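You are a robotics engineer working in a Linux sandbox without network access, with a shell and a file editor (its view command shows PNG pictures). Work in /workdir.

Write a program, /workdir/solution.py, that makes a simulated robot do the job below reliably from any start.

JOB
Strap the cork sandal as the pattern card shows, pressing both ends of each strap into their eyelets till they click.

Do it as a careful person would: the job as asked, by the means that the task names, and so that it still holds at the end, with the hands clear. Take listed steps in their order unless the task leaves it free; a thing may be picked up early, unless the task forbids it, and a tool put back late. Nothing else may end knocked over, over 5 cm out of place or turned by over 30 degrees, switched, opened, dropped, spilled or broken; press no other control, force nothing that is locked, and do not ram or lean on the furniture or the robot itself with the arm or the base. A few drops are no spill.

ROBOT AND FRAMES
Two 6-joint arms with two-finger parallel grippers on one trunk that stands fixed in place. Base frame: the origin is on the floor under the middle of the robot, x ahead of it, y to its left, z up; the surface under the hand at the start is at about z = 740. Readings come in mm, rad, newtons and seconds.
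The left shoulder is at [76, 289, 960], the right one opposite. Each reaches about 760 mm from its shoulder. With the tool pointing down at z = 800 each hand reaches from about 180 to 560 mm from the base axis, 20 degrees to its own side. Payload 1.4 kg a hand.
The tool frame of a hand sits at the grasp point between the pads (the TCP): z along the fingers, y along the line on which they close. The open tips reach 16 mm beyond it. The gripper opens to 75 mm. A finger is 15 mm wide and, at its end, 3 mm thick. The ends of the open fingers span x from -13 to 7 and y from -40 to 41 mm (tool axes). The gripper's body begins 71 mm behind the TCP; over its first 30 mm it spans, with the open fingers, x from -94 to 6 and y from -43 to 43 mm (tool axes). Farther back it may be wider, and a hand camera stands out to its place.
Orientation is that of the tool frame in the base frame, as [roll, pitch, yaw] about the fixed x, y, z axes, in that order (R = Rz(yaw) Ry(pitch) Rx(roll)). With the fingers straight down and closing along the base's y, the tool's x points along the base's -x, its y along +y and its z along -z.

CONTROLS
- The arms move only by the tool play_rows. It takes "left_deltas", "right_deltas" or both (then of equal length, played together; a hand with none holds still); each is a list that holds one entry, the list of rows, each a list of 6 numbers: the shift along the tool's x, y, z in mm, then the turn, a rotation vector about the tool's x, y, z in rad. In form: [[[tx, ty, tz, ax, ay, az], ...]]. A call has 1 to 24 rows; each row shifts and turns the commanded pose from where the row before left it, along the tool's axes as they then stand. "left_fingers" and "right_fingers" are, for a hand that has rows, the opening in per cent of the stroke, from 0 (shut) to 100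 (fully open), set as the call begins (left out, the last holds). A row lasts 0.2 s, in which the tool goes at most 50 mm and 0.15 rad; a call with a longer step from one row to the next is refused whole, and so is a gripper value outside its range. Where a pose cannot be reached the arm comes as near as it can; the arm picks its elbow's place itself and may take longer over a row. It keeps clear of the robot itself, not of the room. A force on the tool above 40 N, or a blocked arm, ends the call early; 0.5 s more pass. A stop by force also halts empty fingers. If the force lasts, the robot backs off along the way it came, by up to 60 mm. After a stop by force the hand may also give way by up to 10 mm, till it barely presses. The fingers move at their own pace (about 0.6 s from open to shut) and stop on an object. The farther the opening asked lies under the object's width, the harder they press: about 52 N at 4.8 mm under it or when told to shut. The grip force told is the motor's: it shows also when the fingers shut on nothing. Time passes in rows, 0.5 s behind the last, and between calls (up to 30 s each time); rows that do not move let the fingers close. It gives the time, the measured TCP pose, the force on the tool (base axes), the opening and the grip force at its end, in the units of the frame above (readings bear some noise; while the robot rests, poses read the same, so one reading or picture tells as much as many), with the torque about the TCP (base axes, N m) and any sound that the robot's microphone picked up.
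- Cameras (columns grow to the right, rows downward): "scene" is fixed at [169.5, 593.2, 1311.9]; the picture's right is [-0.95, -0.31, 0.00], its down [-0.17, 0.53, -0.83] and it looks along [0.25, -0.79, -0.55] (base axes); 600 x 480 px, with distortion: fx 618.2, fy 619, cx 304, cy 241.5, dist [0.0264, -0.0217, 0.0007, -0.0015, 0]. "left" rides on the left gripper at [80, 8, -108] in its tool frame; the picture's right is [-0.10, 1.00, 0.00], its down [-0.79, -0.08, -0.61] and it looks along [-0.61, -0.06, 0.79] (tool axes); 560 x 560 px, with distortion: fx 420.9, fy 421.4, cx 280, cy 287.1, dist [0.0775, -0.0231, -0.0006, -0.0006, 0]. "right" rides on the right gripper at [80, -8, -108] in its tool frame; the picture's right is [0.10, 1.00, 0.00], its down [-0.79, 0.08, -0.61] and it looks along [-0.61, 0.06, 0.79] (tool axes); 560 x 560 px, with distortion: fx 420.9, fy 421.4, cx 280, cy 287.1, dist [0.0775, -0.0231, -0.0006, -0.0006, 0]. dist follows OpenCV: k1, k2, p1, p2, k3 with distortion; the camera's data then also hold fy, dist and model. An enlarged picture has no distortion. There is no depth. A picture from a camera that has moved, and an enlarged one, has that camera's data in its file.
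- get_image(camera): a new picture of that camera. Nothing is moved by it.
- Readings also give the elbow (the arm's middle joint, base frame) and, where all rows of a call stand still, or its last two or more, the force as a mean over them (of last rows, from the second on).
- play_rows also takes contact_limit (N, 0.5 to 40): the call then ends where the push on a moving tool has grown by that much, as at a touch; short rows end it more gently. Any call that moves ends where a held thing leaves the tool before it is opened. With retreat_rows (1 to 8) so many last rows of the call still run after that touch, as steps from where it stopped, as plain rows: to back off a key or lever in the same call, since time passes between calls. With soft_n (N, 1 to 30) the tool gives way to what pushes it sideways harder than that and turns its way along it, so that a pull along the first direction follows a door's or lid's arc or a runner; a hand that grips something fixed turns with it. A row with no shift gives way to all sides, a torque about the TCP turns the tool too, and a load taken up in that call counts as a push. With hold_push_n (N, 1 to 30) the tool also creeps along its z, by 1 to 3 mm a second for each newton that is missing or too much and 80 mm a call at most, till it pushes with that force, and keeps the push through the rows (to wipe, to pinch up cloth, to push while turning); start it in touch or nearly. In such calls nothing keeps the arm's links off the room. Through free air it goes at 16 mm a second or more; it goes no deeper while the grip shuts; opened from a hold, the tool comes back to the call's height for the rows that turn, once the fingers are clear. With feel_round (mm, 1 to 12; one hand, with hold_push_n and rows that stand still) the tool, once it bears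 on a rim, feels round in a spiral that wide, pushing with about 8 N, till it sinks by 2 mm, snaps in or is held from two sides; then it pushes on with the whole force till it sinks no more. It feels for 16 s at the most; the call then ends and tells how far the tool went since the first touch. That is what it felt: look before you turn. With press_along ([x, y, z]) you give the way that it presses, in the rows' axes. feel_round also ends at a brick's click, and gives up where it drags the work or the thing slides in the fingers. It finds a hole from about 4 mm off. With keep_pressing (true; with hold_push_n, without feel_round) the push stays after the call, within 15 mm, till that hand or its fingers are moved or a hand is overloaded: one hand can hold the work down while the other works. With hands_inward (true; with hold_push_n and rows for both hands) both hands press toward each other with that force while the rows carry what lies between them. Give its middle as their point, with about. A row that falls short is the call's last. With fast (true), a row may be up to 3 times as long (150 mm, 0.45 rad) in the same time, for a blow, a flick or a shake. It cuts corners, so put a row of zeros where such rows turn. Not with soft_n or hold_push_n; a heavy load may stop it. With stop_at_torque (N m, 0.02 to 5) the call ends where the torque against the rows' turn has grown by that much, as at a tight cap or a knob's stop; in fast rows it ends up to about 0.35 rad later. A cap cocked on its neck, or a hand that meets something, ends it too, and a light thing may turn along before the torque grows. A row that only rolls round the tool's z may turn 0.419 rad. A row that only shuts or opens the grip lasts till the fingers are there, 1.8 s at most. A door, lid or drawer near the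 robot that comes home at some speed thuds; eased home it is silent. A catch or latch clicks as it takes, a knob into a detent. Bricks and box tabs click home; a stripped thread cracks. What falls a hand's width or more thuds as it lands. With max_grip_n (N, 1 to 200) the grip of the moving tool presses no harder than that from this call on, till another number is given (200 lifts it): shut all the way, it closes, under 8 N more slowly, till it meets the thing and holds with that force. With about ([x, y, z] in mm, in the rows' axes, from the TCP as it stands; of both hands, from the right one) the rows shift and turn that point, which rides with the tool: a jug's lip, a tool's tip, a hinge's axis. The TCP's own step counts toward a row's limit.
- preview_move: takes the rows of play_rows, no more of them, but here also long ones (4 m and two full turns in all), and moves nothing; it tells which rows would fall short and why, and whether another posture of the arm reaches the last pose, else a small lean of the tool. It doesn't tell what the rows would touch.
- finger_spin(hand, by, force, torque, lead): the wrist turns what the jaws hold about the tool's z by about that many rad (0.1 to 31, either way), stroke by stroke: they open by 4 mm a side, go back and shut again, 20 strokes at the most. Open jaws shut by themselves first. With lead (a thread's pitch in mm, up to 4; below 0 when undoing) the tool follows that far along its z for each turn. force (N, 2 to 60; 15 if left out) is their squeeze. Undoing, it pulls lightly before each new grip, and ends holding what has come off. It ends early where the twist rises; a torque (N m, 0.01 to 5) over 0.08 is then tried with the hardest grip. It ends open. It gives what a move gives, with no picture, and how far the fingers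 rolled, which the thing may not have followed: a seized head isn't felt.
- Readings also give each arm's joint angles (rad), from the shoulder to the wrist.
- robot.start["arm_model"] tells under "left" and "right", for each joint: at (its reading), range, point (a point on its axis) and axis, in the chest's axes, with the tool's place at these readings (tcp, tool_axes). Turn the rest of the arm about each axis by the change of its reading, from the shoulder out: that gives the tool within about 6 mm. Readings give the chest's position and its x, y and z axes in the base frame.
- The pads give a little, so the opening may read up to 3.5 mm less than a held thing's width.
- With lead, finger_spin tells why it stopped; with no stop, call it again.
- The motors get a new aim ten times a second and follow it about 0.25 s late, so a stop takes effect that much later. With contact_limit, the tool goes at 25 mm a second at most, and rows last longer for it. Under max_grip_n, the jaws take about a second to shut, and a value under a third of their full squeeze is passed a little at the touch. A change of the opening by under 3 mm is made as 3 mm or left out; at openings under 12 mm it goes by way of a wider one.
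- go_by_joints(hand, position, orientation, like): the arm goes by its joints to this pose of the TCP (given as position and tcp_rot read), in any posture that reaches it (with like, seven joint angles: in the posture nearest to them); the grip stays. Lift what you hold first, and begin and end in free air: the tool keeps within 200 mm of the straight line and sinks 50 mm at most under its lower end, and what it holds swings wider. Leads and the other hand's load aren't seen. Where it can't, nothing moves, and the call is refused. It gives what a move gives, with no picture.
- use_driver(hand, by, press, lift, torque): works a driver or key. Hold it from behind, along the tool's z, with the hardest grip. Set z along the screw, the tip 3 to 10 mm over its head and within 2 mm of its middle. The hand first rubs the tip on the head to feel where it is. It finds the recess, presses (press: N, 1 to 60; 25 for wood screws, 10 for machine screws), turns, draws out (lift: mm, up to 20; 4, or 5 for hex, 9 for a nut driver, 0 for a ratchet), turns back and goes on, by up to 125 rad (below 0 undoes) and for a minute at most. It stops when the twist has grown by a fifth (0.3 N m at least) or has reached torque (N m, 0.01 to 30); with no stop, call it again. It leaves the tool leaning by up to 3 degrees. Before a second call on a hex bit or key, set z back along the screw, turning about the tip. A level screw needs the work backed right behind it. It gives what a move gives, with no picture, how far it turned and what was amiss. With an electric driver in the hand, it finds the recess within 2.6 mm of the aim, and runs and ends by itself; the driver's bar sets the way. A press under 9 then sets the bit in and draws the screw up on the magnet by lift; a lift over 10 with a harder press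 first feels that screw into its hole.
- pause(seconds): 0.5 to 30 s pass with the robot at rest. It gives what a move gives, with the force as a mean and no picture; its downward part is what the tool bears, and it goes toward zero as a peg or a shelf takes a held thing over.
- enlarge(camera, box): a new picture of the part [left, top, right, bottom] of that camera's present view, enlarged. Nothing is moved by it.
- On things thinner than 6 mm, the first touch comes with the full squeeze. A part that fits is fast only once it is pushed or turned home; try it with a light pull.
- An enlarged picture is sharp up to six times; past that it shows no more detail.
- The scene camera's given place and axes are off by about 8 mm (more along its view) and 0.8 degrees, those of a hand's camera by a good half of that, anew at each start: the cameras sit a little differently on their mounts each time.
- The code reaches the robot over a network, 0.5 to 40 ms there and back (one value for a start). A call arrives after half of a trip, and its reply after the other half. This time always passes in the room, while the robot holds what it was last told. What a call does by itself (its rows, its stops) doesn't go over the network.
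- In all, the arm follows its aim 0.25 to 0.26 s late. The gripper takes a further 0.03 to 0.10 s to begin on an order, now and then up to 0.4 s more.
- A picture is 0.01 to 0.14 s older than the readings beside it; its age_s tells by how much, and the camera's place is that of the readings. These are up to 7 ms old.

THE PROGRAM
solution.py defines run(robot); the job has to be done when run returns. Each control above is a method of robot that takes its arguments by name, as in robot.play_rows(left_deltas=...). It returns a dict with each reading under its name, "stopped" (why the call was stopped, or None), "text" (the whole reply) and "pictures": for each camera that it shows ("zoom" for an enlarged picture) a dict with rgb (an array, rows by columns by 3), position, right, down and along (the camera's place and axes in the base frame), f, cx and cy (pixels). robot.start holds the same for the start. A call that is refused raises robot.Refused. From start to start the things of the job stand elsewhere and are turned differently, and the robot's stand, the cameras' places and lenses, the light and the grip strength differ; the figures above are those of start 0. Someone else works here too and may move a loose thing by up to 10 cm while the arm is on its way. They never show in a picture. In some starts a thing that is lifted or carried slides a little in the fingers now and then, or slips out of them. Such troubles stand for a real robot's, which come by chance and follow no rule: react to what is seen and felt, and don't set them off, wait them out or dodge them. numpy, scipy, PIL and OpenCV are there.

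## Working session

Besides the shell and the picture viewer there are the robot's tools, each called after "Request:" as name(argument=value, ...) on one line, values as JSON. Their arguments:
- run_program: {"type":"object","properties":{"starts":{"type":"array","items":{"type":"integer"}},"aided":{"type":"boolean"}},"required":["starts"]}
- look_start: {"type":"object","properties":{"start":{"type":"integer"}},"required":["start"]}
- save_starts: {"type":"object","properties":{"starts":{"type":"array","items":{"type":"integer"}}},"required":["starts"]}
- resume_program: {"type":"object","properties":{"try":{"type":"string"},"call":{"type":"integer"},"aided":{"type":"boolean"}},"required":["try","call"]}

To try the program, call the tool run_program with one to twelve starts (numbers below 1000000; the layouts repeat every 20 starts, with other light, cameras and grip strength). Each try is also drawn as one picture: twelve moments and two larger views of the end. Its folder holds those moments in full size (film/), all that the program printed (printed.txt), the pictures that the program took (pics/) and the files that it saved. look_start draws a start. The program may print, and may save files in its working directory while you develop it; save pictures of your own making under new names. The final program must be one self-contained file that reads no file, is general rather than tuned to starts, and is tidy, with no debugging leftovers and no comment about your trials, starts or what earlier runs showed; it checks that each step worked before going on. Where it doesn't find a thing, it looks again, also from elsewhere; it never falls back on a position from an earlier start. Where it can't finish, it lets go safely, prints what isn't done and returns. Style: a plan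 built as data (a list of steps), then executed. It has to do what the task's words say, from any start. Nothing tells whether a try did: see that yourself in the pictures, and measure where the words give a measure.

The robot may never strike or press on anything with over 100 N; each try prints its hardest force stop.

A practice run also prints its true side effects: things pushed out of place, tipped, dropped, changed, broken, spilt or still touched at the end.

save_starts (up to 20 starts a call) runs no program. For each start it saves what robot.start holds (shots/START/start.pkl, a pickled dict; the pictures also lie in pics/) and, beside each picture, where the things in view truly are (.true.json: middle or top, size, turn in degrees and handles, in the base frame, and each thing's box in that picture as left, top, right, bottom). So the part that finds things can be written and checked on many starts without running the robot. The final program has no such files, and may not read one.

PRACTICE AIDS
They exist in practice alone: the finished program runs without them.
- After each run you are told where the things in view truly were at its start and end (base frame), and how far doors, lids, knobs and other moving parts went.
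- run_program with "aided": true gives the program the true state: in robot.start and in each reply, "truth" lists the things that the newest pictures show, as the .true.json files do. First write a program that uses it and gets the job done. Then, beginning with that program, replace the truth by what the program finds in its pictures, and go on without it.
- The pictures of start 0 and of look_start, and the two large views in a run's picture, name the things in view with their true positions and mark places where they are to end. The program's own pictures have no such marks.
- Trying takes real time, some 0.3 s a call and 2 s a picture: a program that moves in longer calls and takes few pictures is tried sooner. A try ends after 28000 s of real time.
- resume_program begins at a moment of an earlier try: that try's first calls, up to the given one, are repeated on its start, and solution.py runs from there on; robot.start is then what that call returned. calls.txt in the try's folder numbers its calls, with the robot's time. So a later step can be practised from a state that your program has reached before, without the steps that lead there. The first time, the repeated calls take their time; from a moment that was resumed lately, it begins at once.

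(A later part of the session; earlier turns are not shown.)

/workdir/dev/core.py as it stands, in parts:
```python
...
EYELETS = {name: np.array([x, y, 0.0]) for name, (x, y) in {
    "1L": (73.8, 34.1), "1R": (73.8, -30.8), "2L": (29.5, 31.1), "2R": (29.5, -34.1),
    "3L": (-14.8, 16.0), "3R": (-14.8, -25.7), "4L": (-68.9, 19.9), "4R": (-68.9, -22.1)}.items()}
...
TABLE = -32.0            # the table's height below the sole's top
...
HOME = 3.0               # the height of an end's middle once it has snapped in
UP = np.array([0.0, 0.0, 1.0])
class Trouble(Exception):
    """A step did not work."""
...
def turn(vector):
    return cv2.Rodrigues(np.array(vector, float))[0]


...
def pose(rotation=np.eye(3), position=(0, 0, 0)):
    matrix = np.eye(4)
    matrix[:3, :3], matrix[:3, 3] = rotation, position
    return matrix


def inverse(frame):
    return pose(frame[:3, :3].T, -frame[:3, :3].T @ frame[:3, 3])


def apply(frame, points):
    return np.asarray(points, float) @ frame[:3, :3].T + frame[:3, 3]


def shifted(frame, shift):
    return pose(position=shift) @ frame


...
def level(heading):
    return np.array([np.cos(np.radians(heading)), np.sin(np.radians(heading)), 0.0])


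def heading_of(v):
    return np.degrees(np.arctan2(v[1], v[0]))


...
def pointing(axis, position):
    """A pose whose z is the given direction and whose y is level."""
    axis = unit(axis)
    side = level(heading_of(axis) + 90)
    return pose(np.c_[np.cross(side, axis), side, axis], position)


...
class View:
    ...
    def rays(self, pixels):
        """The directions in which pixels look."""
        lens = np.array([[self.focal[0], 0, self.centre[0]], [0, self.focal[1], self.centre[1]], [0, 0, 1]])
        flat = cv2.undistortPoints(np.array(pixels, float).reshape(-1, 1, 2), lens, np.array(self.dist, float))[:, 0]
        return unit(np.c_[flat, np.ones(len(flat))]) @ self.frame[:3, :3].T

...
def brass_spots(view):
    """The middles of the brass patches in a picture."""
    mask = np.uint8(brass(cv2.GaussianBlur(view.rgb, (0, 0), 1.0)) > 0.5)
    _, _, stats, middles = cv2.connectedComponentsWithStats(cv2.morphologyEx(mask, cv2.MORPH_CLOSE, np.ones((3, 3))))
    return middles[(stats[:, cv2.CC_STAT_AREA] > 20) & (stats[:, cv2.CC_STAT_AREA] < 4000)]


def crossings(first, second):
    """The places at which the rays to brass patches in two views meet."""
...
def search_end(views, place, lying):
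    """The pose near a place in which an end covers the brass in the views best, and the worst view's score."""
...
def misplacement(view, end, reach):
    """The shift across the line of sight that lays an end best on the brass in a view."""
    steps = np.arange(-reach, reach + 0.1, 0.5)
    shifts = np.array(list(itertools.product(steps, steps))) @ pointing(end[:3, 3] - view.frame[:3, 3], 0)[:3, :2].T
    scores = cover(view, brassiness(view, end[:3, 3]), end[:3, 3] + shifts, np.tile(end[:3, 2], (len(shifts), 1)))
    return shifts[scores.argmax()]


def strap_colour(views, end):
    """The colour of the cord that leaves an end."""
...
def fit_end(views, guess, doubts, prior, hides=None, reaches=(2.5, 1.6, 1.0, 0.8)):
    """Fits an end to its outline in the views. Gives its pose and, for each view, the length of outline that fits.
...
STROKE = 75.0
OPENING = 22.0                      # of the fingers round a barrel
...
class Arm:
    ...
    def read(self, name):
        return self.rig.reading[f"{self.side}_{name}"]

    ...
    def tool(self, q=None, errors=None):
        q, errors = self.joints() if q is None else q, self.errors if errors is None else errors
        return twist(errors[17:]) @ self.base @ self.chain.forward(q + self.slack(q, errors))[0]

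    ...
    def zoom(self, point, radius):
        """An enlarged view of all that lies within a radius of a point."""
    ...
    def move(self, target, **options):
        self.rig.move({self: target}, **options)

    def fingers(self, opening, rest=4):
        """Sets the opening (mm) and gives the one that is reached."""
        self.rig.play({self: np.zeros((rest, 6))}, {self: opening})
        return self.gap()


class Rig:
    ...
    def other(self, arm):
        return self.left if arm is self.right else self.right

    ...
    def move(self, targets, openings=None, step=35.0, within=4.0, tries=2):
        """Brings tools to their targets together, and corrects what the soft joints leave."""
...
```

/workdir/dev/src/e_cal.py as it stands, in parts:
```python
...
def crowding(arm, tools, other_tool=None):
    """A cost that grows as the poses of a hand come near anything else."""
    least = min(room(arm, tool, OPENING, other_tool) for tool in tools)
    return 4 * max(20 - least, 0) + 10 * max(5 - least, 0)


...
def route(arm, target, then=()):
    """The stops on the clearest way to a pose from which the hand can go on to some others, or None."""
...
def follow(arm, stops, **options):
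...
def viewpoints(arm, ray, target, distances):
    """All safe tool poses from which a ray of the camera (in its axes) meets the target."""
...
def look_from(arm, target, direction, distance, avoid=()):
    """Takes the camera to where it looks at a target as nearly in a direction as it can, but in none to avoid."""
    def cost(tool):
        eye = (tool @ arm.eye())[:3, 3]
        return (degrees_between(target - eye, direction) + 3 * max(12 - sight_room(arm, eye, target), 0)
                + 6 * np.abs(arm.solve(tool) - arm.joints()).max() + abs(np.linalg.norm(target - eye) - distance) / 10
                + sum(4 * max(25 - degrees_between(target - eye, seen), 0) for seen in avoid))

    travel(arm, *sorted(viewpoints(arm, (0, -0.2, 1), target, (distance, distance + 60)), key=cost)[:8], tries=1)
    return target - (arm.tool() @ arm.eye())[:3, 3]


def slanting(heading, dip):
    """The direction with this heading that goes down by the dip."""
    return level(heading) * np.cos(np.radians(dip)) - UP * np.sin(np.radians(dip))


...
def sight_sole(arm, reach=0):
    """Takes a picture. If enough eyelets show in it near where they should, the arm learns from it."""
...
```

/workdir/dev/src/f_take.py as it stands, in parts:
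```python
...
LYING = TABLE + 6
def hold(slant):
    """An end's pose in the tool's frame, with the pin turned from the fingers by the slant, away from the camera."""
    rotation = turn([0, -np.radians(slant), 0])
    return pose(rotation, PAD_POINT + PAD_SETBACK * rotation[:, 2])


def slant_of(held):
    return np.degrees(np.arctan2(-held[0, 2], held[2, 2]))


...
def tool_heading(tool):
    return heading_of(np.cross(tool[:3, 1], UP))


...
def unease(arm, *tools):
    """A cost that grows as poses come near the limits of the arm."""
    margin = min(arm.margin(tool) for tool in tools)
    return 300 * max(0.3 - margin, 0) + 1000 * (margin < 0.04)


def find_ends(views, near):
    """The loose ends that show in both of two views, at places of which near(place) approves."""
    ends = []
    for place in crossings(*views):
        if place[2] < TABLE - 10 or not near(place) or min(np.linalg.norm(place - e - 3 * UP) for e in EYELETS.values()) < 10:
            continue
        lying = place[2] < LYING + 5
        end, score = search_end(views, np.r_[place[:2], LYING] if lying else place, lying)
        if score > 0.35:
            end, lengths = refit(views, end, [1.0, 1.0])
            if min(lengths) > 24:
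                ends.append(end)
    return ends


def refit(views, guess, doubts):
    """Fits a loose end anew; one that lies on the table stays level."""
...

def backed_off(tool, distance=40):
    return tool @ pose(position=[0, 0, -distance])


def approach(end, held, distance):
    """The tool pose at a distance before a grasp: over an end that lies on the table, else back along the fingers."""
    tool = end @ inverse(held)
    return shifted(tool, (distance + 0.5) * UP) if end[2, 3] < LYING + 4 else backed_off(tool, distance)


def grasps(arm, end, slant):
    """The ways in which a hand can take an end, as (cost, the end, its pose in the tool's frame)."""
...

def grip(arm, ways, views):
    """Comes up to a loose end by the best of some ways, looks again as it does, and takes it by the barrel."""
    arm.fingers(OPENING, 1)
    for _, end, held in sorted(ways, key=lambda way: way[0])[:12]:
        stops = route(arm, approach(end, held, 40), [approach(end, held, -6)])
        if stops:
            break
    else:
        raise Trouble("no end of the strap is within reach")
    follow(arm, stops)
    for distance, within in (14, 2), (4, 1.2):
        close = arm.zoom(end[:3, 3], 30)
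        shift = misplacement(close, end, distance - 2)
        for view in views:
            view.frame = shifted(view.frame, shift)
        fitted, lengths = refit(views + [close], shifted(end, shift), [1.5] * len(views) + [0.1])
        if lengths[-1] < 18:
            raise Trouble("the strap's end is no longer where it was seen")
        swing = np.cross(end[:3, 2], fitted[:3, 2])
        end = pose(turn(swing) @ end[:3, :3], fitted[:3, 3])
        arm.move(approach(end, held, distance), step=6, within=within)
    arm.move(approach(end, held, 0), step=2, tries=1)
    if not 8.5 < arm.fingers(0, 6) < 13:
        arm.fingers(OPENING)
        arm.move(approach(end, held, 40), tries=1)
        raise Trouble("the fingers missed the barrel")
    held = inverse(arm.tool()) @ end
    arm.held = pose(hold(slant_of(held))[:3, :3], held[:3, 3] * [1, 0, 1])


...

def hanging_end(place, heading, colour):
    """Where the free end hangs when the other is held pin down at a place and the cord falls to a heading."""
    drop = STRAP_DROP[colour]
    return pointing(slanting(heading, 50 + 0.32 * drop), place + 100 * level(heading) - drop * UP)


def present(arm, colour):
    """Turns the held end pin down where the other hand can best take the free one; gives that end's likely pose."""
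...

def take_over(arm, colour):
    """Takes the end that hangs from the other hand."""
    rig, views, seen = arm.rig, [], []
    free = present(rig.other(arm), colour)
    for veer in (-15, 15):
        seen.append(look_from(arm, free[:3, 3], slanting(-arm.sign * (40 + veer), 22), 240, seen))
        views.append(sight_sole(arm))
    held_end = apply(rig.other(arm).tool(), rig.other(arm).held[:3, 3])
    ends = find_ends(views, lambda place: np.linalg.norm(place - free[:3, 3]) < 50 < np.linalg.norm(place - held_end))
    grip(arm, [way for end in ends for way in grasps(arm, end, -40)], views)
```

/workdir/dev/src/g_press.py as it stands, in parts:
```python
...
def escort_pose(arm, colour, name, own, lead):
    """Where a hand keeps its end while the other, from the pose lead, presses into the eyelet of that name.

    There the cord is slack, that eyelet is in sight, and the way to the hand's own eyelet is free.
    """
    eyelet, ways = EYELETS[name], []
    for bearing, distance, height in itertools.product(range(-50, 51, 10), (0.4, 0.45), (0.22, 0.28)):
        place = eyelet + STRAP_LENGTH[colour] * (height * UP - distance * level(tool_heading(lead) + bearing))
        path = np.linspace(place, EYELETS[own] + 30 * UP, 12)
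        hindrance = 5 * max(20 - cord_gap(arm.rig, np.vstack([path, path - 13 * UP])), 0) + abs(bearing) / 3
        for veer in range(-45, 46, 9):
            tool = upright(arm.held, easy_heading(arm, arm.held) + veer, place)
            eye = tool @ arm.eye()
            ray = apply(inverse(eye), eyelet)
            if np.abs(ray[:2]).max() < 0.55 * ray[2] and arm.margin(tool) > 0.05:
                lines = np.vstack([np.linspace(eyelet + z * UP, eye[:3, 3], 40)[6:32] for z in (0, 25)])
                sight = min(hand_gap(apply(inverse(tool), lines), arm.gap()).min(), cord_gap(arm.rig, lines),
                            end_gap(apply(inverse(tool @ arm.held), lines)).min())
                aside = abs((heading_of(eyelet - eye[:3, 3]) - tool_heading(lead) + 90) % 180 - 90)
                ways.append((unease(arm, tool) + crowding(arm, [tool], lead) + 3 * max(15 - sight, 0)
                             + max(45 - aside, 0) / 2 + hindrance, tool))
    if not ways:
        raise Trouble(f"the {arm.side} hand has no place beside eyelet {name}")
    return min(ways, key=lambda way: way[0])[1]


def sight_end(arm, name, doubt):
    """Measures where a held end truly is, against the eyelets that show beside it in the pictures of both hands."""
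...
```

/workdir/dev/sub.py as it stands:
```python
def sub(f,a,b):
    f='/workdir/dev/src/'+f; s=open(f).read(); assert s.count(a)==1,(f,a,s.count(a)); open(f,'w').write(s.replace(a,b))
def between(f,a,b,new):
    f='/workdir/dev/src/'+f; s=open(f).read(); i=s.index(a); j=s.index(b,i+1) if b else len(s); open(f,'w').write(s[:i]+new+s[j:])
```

View /workdir/view/m.png

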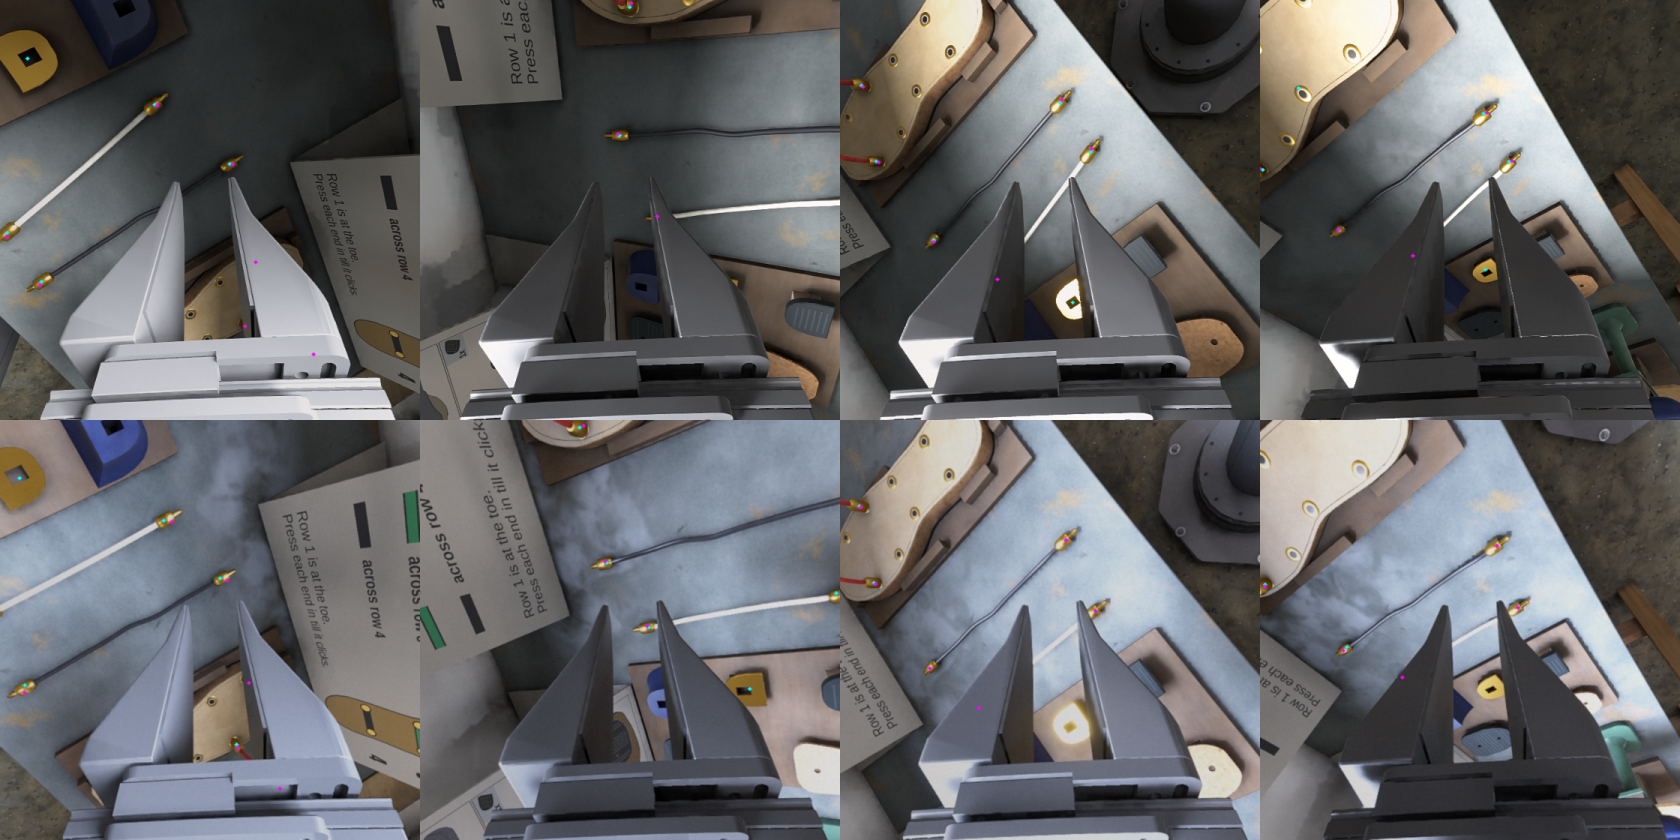

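```bash
cd /workdir && python3 - <<'E'
exec(open('/workdir/dev/sub.py').read())
between('f_take.py','def find_ends(','def backed_off(','''def refit(views, guess, doubt, swing):
    """Fits a loose end anew; its axis may turn by about swing (rad), but one that lies on the table stays level."""
    lying = guess[2, 3] < LYING + 5

    def prior(end):
        return np.r_[(end[:3, 3] - guess[:3, 3]) / 4, (end[:3, 2] - guess[:3, 2]) / swing,
                     lying * end[2, 2] / 0.02, lying * (end[2, 3] - LYING) / 2]

    end, lengths = fit_end(views, guess, [doubt] * len(views), prior, reaches=(4, 2.5, 1.5, 0.9))
    return pointing(end[:3, 2] * [1, 1, not lying], end[:3, 3]), min(lengths)


def find_ends(views, places):
    """The loose ends that all the views show near some places."""
    ends = []
    for place in places:
        if min(np.linalg.norm(place - eyelet - HOME * UP) for eyelet in EYELETS.values()) > 10:
            end, score = search_end(views, place, place[2] < LYING + 5)
            if score > 0.35:
                end, length = refit(views, end, 1.0, 0.2)
                if length > 24:
                    ends.append(end)
    return ends


def table_spots(view):
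    """Where the brass patches of a view would be if they were ends that lie on the table."""
    eye, spots = view.frame[:3, 3], brass_spots(view)
    return [eye + ray * (LYING - eye[2]) / ray[2] for ray in (view.rays(spots) if len(spots) else []) if ray[2] < -0.5]


''')
between('f_take.py','def grip(','def hanging_end(','''def grip(arm, ways):
    """Comes up to a loose end by the best of some ways, looks again as it does, and takes it by the barrel."""
    arm.fingers(OPENING, 1)
    for _, end, held in sorted(ways, key=lambda way: way[0])[:12]:
        stops = route(arm, approach(end, held, 40), [approach(end, held, -6)])
        if stops:
            break
    else:
        raise Trouble("no end of the strap is within reach")
    follow(arm, stops)
    for distance, within in (14, 2), (4, 1.2):
        close = arm.zoom(end[:3, 3], 18 + distance)
        fitted, length = refit([close], shifted(end, misplacement(close, end, distance - 2)), 0.01, 0.08)
        if length < 20:
            raise Trouble("the strap's end is no longer where it was seen")
        end = pose(turn(np.cross(end[:3, 2], fitted[:3, 2])) @ end[:3, :3], fitted[:3, 3])
        arm.move(approach(end, held, distance), step=6, within=within)
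    arm.move(approach(end, held, 0), step=2, tries=1)
    if not 8.5 < arm.fingers(0, 6) < 13:
        arm.fingers(OPENING)
        arm.move(approach(end, held, 40), tries=1)
        raise Trouble("the fingers missed the barrel")
    held = inverse(arm.tool()) @ end
    arm.held = pose(hold(slant_of(held))[:3, :3], held[:3, 3] * [1, 0, 1])


def pick_up(arm, colour):
    """Takes an end of a strap from the table."""
    ways = []
    arm.fingers(STROKE, 1)
    for x, y in (70, 140), (70, 220), (-80, 170), (0, 100), (0, 290), (140, 180):
        look_from(arm, np.array([x, y * arm.sign, TABLE]), -UP, 300)
        view = sight_sole(arm)
        ends = [end for end in find_ends([view], table_spots(view)) if strap_colour([view], end) == colour]
        ways += [way for end in ends for way in grasps(arm, end, 45)]
        if any(way[0] < 150 for way in ways):
            break
    grip(arm, ways)
    arm.move(shifted(arm.tool(), 150 * UP), tries=1, step=20)


''')
between('f_take.py','def take_over(',None,'''def take_over(arm, colour):
    """Takes the end that hangs from the other hand."""
    holder, views, seen = arm.rig.other(arm), [], []
    free = present(holder, colour)[:3, 3]
    arm.fingers(STROKE, 1)
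    for veer in (-15, 15):
        seen.append(look_from(arm, free, slanting(-arm.sign * (40 + veer), 22), 240, seen))
        views.append(sight_sole(arm))
    taken = apply(holder.tool(), holder.held[:3, 3])
    places = [place for place in crossings(*views) if np.linalg.norm(place - free) < 50 < np.linalg.norm(place - taken)]
    grip(arm, [way for end in find_ends(views, places) for way in grasps(arm, end, -40)])
''')
sub('e_cal.py','viewpoints(arm, (0, -0.2, 1), target','viewpoints(arm, (0, -0.3, 1), target')
sub('g_press.py','''        hindrance = 5 * max(20 - cord_gap''','''        hindrance = 5 * max(15 - cord_gap''')
sub('g_press.py','''for z in (0, 25)])''','''for z in (0, 12, 25)])''')
sub('g_press.py','''                aside = abs((heading_of(eyelet - eye[:3, 3]) - tool_heading(lead) + 90) % 180 - 90)
                ways.append((unease(arm, tool) + crowding(arm, [tool], lead) + 3 * max(15 - sight, 0)
                             + max(45 - aside, 0) / 2 + hindrance, tool))
''','''                aside = abs((heading_of(eyelet - eye[:3, 3]) - tool_heading(lead) + 90) % 180 - 90)
                ways.append((unease(arm, tool) + crowding(arm, [tool], lead) + 15 * max(14 - sight, 0)
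                             + max(45 - aside, 0) / 2 + hindrance, tool, sight, hindrance))
''')
sub('g_press.py','''    return min(ways, key=lambda way: way[0])[1]


def sight_end''','''    print('escort', min(ways, key=lambda way: way[0])[2:])
    return min(ways, key=lambda way: way[0])[1]


def sight_end''')
sub('g_press.py','range(-45, 46, 9)','range(-63, 64, 9)')
E
dev/b.sh x4.py;  python3 dev/t30.py 0 2 9 7 | grep -v pick | cut -c1-120
```

```text
1381 ../../solution.py
layout 0 [335. -69. 772.]
escort (np.float64(14.553460525176229), 13.333333333333334)
        first h -75 m0.57 r 13 c  4 | escort h -77 m0.61 r 14 c 37 aside 10 at [-58.  41.  35.] | second h -51 m0.56 r 6
escort (np.float64(14.390728483823754), np.float64(31.502313006206595))
        first h  69 m0.33 r 16 c  4 | escort h  50 m0.62 r 18 c 52 aside -2 at [ -1. -79.  49.] | second h  59 m0.66 r 1
escort (np.float64(18.374238026300908), 0.0)
        first h -75 m0.62 r 19 c  4 | escort h-113 m0.57 r 21 c 57 aside -25 at [-23.  85.  55.] | second h -57 m0.64 r 
escort (np.float64(22.346866216872318), 3.3333333333333335)
        first h  59 m0.33 r 23 c  2 | escort h 113 m0.48 r 21 c 64 aside 36 at [-34. -93.  62.] | second h  87 m0.45 r 2
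layout 2 [ 485 -119  772]
escort (np.float64(15.435486285150198), 13.333333333333334)
        first h -87 m0.34 r 21 c  4 | escort h -86 m0.29 r 14 c 47 aside 12 at [-48.  52.  44.] | second h -48 m0.22 r 6
escort (np.float64(13.706230170300366), np.float64(30.70950106676948))
        first h  78 m0.15 r 18 c  4 | escort h  50 m0.53 r 17 c 52 aside -12 at [ -3. -79.  49.] | second h  59 m0.42 r 
escort (np.float64(13.893701268671673), 0.0)
        first h -75 m0.34 r 19 c  4 | escort h-104 m0.29 r 29 c 57 aside -19 at [-23.  85.  55.] | second h -51 m0.38 r 
escort (np.float64(29.98470015159333), 0.0)
        first h  66 m0.31 r 21 c  4 | escort h  -4 m0.56 r 21 c 51 aside -39 at [-40. -91.  49.] | second h  51 m0.69 r 
layout 9 [435.  31. 772.]
escort (np.float64(14.413287679954673), 13.333333333333334)
        first h -75 m0.35 r 13 c  4 | escort h -77 m0.58 r 14 c 37 aside 10 at [-58.  41.  35.] | second h -51 m0.51 r 6
escort (np.float64(29.144018722056302), np.float64(11.190649267749405))
        first h  87 m0.30 r  8 c  4 | escort h   5 m0.48 r  8 c 52 aside -48 at [ 10. -79.  49.] | second h  59 m0.43 r 
escort (np.float64(18.679535793594006), 0.0)
        first h -75 m0.35 r 19 c  4 | escort h-113 m0.43 r 21 c 57 aside -25 at [-23.  85.  55.] | second h -51 m0.63 r 
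escort (np.float64(20.585999787167022), 0.0)
        first h  75 m0.48 r 29 c  4 | escort h 113 m0.53 r 25 c 64 aside 25 at [-23. -85.  62.] | second h  51 m0.64 r 2
layout 7 [335.  31. 772.]
escort (np.float64(13.644640354754056), 13.333333333333334)
        first h -75 m0.31 r 23 c  4 | escort h -68 m0.65 r 16 c 47 aside 15 at [-58.  41.  44.] | second h -51 m0.66 r 6
escort (np.float64(17.26487493010973), np.float64(19.05701820367576))
        first h  75 m0.52 r 17 c  4 | escort h  50 m0.65 r 13 c 52 aside -6 at [  7. -79.  49.] | second h  59 m0.59 r 1
escort (np.float64(15.895100220663302), 3.3333333333333335)
        first h -72 m0.28 r 18 c  4 | escort h-113 m0.55 r 23 c 57 aside -31 at [-12.  87.  55.] | second h -57 m0.58 r 
escort (np.float64(20.713086870484393), 0.0)
        first h  75 m0.34 r 29 c  4 | escort h 113 m0.67 r 25 c 64 aside 25 at [-23. -85.  62.] | second h  87 m0.69 r 2
```

```bash
cd /workdir && wc -l dev/src/* && cat dev/src/a_head.py dev/src/b_view.py
```

```text
  192 dev/src/a_head.py
  128 dev/src/b_view.py
  226 dev/src/c_see.py
  217 dev/src/d_rig.py
   36 dev/src/dbg.py
  197 dev/src/e_cal.py
  174 dev/src/f_take.py
  185 dev/src/g_press.py
   17 dev/src/x1.py
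   22 dev/src/x2.py
   20 dev/src/x3.py
   26 dev/src/x4.py
 1440 total
"""Straps a cork sandal as its pattern card shows.

Each hand first learns from pictures of the sole where its camera and fingertips truly are. Then, strap
by strap, one hand picks an end off the table and turns it pin down, the other takes the end that now
hangs free, and each presses its pin into an eyelet until it snaps.

Lengths are in mm and angles, where not said otherwise, in degrees. Poses are 4 x 4 matrices in the sole's
frame: origin in the middle of its top face, x to the toe, y to the left, z up.
"""
import itertools

import cv2
import numpy as np
from scipy.interpolate import CubicSpline
from scipy.ndimage import gaussian_filter1d, map_coordinates
from scipy.optimize import least_squares
from scipy.spatial.transform import Rotation

# The pattern card: colour, then the eyelets (row 1 is at the toe) in the order in which they are filled.
PATTERN = [("red", "2R", "1L"), ("white", "2L", "1R"), ("green", "3R", "3L"), ("black", "4L", "4R")]

# The straps: length from end to end, and how far the free end hangs below one that is held pin down.
STRAP_LENGTH = {"red": 158, "white": 176, "green": 196, "black": 221}
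STRAP_DROP = {"red": 33, "white": 56, "green": 77, "black": 103}

# The sole: its eyelets, and the y of its two edges at stations that lie closer towards heel and toe.
EYELETS = {name: np.array([x, y, 0.0]) for name, (x, y) in {
    "1L": (73.8, 34.1), "1R": (73.8, -30.8), "2L": (29.5, 31.1), "2R": (29.5, -34.1),
    "3L": (-14.8, 16.0), "3R": (-14.8, -25.7), "4L": (-68.9, 19.9), "4R": (-68.9, -22.1)}.items()}
SOLE_LENGTH = 246.0
SOLE_EDGES = [
    [8.6, 13.1, 20.1, 25.5, 29.2, 31.1, 30.6, 29.1, 27.2, 26.3, 31.4,
     38.4, 43.9, 45.3, 44.8, 42.0, 37.0, 31.1, 24.5, 17.0, 12.8],
    [-9.6, -14.7, -22.0, -27.4, -31.1, -33.0, -32.6, -33.0, -34.9, -36.0, -39.5,
     -43.2, -45.2, -44.0, -41.5, -37.1, -30.7, -23.8, -16.4, -8.9, -3.2]]
RING_TOP = 0.5           # the height of an eyelet's ring
RING_BANDS = [2.8, 3.7, 5.6, 6.5, 8.0]    # outer radii of its hole, liner, face and rim, and of the cork round it
TABLE = -32.0            # the table's height below the sole's top
TABLE_IN_BASE = 740.0    # and above the floor
JIG = np.array([[[-138, -59, -99], [138, 59, -23]], [[-14, -57, -99], [62, 57, -9]], [[-14, -46, -99], [134, 46, 0]],
                [[-134, -39, -99], [0, 39, 0]]])    # boxes round its board, its side blocks and the sole's two halves

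# A strap's brass end, with the origin in its middle and z to the pin's tip: (z, radius) of its two parts.
PIN = [(13, 1.6), (12.3, 2.25), (3, 2.25)]
BARREL = [(3, 5.6), (2.6, 6), (-9, 6), (-13, 3.5)]
PIN_TIP = np.array([0, 0, 13.0])
HOME = 3.0               # the height of an end's middle once it has snapped in

UP = np.array([0.0, 0.0, 1.0])


class Trouble(Exception):
    """A step did not work."""


# ---------------------------------------------------------------------------------------------- geometry

def unit(v):
    return v / np.linalg.norm(v, axis=-1, keepdims=True)


def turn(vector):
    return cv2.Rodrigues(np.array(vector, float))[0]


def rotvec(matrix):
    return Rotation.from_matrix(matrix).as_rotvec()


def pose(rotation=np.eye(3), position=(0, 0, 0)):
    matrix = np.eye(4)
    matrix[:3, :3], matrix[:3, 3] = rotation, position
    return matrix


def inverse(frame):
    return pose(frame[:3, :3].T, -frame[:3, :3].T @ frame[:3, 3])


def apply(frame, points):
    return np.asarray(points, float) @ frame[:3, :3].T + frame[:3, 3]


def shifted(frame, shift):
    return pose(position=shift) @ frame


def twist(x):
    """The pose for a shift x[:3] and a turn x[3:6] (rad)."""
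    return pose(turn(x[3:6]), x[:3])


def difference(a, b):
    """Shift and turn (rad) from pose a to pose b, in a's axes."""
    step = inverse(a) @ b
    return np.r_[step[:3, 3], rotvec(step[:3, :3])]


def angle_about(axis, a, b):
    """The turn (rad) about an axis that brings direction a to direction b."""
    return np.arctan2(axis @ np.cross(a, b), a @ b - (a @ axis) * (b @ axis))


def level(heading):
    return np.array([np.cos(np.radians(heading)), np.sin(np.radians(heading)), 0.0])


def heading_of(v):
    return np.degrees(np.arctan2(v[1], v[0]))


def facing(heading, tilt, roll=0.0):
    """Tool axes with the camera opposite to the heading; a tilt below 0 points the fingers towards it."""
    heading, tilt, roll = np.radians([heading, tilt, roll])
    return turn(heading * UP) @ np.diag([-1.0, 1, -1]) @ turn([0, tilt, 0]) @ turn([roll, 0, 0])


def pointing(axis, position):
    """A pose whose z is the given direction and whose y is level."""
    axis = unit(axis)
    side = level(heading_of(axis) + 90)
    return pose(np.c_[np.cross(side, axis), side, axis], position)


def degrees_between(a, b):
    return np.degrees(np.arccos(np.clip(unit(a) @ unit(b), -1, 1)))


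def placing(rotation, tool_point, target):
    """The tool pose with these axes that brings a point of the tool to the target."""
    return pose(rotation, target - rotation @ np.asarray(tool_point, float))


class Chain:
    """Kinematics of an arm as its motors read it: a turntable, three pitch joints, a yaw and a roll joint."""

    def __init__(self, start, side):
        model = start["arm_model"][side]
        chest = pose(np.array(start["chest axes"], float).T, start["chest position"])
        used = [i for i, (low, high) in enumerate(model["range"]) if high > low]
        self.rest = np.array(model["at"])[used]
        self.limits = np.array(model["range"])[used]
        self.points = apply(chest, np.array(model["point"])[used])
        self.axes = unit(np.array(model["axis"])[used] @ chest[:3, :3].T)
        self.tool = chest @ pose(Rotation.from_matrix(np.array(model["tool_axes"]).T).as_matrix(), model["tcp"])
        self.wrist = self.points[5] + self.axes[5] * ((self.points[4] - self.points[5]) @ self.axes[5])

    def forward(self, q):
        """The tool's pose in the base frame, and a point on and the direction of each joint's axis."""
        frame, points, axes = np.eye(4), [], []
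        for point, axis, angle in zip(self.points, self.axes, q - self.rest):
            points.append(apply(frame, point))
            axes.append(frame[:3, :3] @ axis)
            rotation = turn(axis * angle)
            frame = frame @ pose(rotation, point - rotation @ point)
        return frame @ self.tool, np.array(points), np.array(axes)

    def jacobian(self, q):
        """Tool shift (m) and turn (rad) for each joint's turn (rad)."""
        tool, points, axes = self.forward(q)
        return np.vstack([np.cross(axes, tool[:3, 3] - points).T / 1000, axes.T])

    def solve(self, target):
        """The joint angles for a tool pose, or None if the arm is too short for it."""
        (foot, shoulder, elbow, forearm, _, _), (upright, pitch, _, _, yaw, roll) = self.points, self.axes
        motion = target @ inverse(self.tool)
        wrist = apply(motion, self.wrist)
        swing = angle_about(upright, self.wrist - foot, wrist - foot)
        back = turn(-swing * upright)
        wrist, rotation = foot + back @ (wrist - foot), back @ motion[:3, :3]
        aim = rotation @ roll
        sense = np.sign(np.cross(yaw, roll) @ pitch)
        veer = sense * (np.arcsin(np.clip(aim @ pitch, -1, 1)) - np.arcsin(roll @ pitch))
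        dip = angle_about(pitch, turn(veer * yaw) @ roll, aim)
        spin = rotvec((turn(dip * pitch) @ turn(veer * yaw)).T @ rotation) @ roll
        span = wrist - turn(dip * pitch) @ (self.wrist - forearm) - shoulder
        upper, lower = elbow - shoulder, forearm - elbow
        cosine = (span @ span - upper @ upper - lower @ lower) / (2 * np.linalg.norm(upper) * np.linalg.norm(lower))
        if abs(cosine) > 1:
            return None
        bend = np.arccos(cosine) - angle_about(pitch, upper, lower)
        lift = angle_about(pitch, upper + turn(bend * pitch) @ lower, span)
        q = self.rest + [swing, lift, bend, dip - lift - bend, veer, spin]
        middle = self.limits.mean(axis=1)
        return (q - middle + np.pi) % (2 * np.pi) - np.pi + middle

    def margin(self, q):
        """How far (rad) a posture keeps from the joint limits and from a stretched elbow."""
        if q is None:
            return -1.0
        stretched = self.rest[2] - angle_about(self.axes[1], *np.diff(self.points[1:4], axis=0))
        return min((q - self.limits[:, 0]).min(), (self.limits[:, 1] - q).min(), (q[2] - stretched) / 3)


# ------------------------------------------------------------------------------------------------ vision

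class View:
    """A picture and the pose of its camera (axes: right, down, along)."""

    def __init__(self, picture, frame):
        self.rgb = picture["rgb"].astype(np.float32)
        self.frame = frame
        self.focal = np.array([picture["f"], picture.get("fy", picture["f"])])
        self.centre = np.array([picture["cx"], picture["cy"]])
        self.dist = picture.get("dist", np.zeros(5))

    def project(self, points, frame=None):
        local = apply(inverse(self.frame if frame is None else frame), points)
        x, y = np.moveaxis(local[..., :2] / np.maximum(local[..., 2:], 1.0), -1, 0)
        k1, k2, p1, p2, k3 = self.dist
        r = np.minimum(x * x + y * y, 1.5)
        gain = 1 + r * (k1 + r * (k2 + r * k3))
        return self.centre + self.focal * np.stack([x * gain + 2 * p1 * x * y + p2 * (r + 2 * x * x),
                                                    y * gain + 2 * p2 * x * y + p1 * (r + 2 * y * y)], axis=-1)

    def rays(self, pixels):
        """The directions in which pixels look."""
        lens = np.array([[self.focal[0], 0, self.centre[0]], [0, self.focal[1], self.centre[1]], [0, 0, 1]])
        flat = cv2.undistortPoints(np.array(pixels, float).reshape(-1, 1, 2), lens, np.array(self.dist, float))[:, 0]
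        return unit(np.c_[flat, np.ones(len(flat))]) @ self.frame[:3, :3].T

    def scale(self, point):
        """Pixels per mm at a point."""
        return self.focal[0] / apply(inverse(self.frame), point)[2]

    def shows(self, points, border=2):
        pixels = self.project(points)
        return ((pixels > border) & (pixels < np.array(self.rgb.shape[1::-1]) - 1 - border)).all(axis=-1)

    def plan(self, xs, ys, z):
        """The picture laid on a level plane (rows go with x, columns with y), and where it has data."""
        points = np.stack(np.broadcast_arrays(xs[:, None], ys[None, :], z), axis=-1)
        pixels = self.project(points).astype(np.float32)
        return cv2.remap(self.rgb, pixels, None, cv2.INTER_LINEAR), self.shows(points)


def sample(image, pixels):
    return map_coordinates(image, [pixels[..., 1], pixels[..., 0]], order=1, cval=np.nan)


def sole_outline(count=150):
    """Evenly spaced points round the sole's top face, and their outward normals."""
    stations, fine = np.linspace(0, np.pi, len(SOLE_EDGES[0])), np.linspace(0, np.pi, 200)
    left, right = (np.c_[-SOLE_LENGTH / 2 * np.cos(fine), CubicSpline(stations, edge)(fine), 0 * fine]
                   for edge in SOLE_EDGES)
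    loop = np.vstack([left, right[::-1], left[:1]])
    run = np.r_[0, np.cumsum(np.linalg.norm(np.diff(loop, axis=0), axis=1))]
    points = np.stack([np.interp(np.linspace(0, run[-1], count, endpoint=False), run, c) for c in loop.T], axis=1)
    return points, unit(np.cross(UP, np.roll(points, -1, axis=0) - np.roll(points, 1, axis=0)))


OUTLINE, OUTWARD = sole_outline()


def cork(rgb):
    """A channel in which the cork stands out from jig, table and fingers."""
    return rgb[..., 0] - 0.5 * rgb[..., 2]


def search_sole(view, reach, turns):
    """Finds the outline within reach of the origin, a little stretched if need be; gives the camera's pose."""
    step, half = 2.0, 72
    span = np.arange(-half - int(reach / step), half + int(reach / step) + 1) * step
    image, known = view.plan(span, span, 0.0)
    image = cv2.GaussianBlur(cork(image), (0, 0), 1.0)
    slope = np.stack(np.gradient(image), axis=-1)
    slope *= (cv2.erode(known.astype(np.uint8), np.ones((7, 7))) / (np.linalg.norm(slope, axis=-1) + 4))[..., None]
    best = (-np.inf, None)
    for angle, long, wide in itertools.product(turns, (0.88, 0.94, 1, 1.06, 1.12), (0.92, 1, 1.08)):
        shape = turn(np.radians(angle) * UP) @ np.diag([long, wide, 1])
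        points = OUTLINE @ shape.T
        stencil = np.zeros((2 * half + 1, 2 * half + 1, 2), np.float32)
        stencil[tuple(np.rint(points[:, :2] / step).astype(int).T + half)] = -(OUTWARD @ shape.T)[:, :2]
        _, score, _, (column, row) = cv2.minMaxLoc(cv2.matchTemplate(slope.astype(np.float32), stencil, cv2.TM_CCORR))
        if score > best[0]:
            best = (score, points + [span[row + half], span[column + half], 0], angle)
    _, points, angle = best
    pixels = view.project(points)
    guess = inverse(pose(turn(np.radians(angle) * UP), points.mean(axis=0) - OUTLINE.mean(axis=0))) @ view.frame

    def misfit(x):
        return np.r_[(view.project(OUTLINE, twist(x) @ guess) - pixels).ravel(), x[:3] / 3, x[3:] * 100]

    return twist(least_squares(misfit, np.zeros(6)).x) @ guess


def slopes(image, pixels, normals, offsets):
    """How fast an image's value grows (per pixel) along lines through the pixels."""
    profiles = sample(image, pixels[:, None] + normals[:, None] * offsets[:, None])
    return gaussian_filter1d(profiles, 2, axis=1, order=1, mode="nearest") / (offsets[1] - offsets[0])


def strongest(responses, offsets):
    """Where along each line the response peaks, and how high; 0 where it has no peak or leaves the picture."""
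    whole, responses = np.isfinite(responses).all(axis=1), np.nan_to_num(responses)
    peak = np.clip(responses.argmax(axis=1), 1, len(offsets) - 2)
    before, top, after = (responses[np.arange(len(peak)), peak + k] for k in (-1, 0, 1))
    between = np.clip((after - before) / (2 * (2 * top - before - after) + 1e-9), -1, 1)
    return offsets[peak] + between * (offsets[1] - offsets[0]), top * whole * (top >= np.maximum(before, after))


def fit_sole(view, frame):
    """Fits the camera's pose to the sole's edge. Gives it and the share of the edge that fits."""
    image = cv2.GaussianBlur(cork(view.rgb), (0, 0), 0.6)
    for reach in (10, 6, 4, 3):
        pixels = view.project(OUTLINE, frame)
        normal = unit(np.roll(pixels, -1, axis=0) - np.roll(pixels, 1, axis=0)) @ [[0, 1], [-1, 0]]
        normal *= np.sign(np.sum(normal * (view.project(OUTLINE + OUTWARD, frame) - pixels), axis=1))[:, None]
        offsets = np.arange(-reach, reach + 0.01, 0.25)
        place, strength = strongest(-slopes(image, pixels, normal, offsets), offsets)
        edge, seen = pixels + normal * place[:, None], strength > 4
        if seen.sum() < 30:
            return frame, 0.0

        def misfit(x):
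            return np.sum((view.project(OUTLINE, frame @ twist(x)) - edge) * normal, axis=1)[seen]

        fit = least_squares(misfit, np.zeros(6), loss="cauchy", f_scale=reach / 7, x_scale=[1] * 3 + [0.005] * 3)
        frame = frame @ twist(fit.x)
    return frame, np.sum(np.abs(fit.fun) < 0.7) / len(OUTLINE)
```

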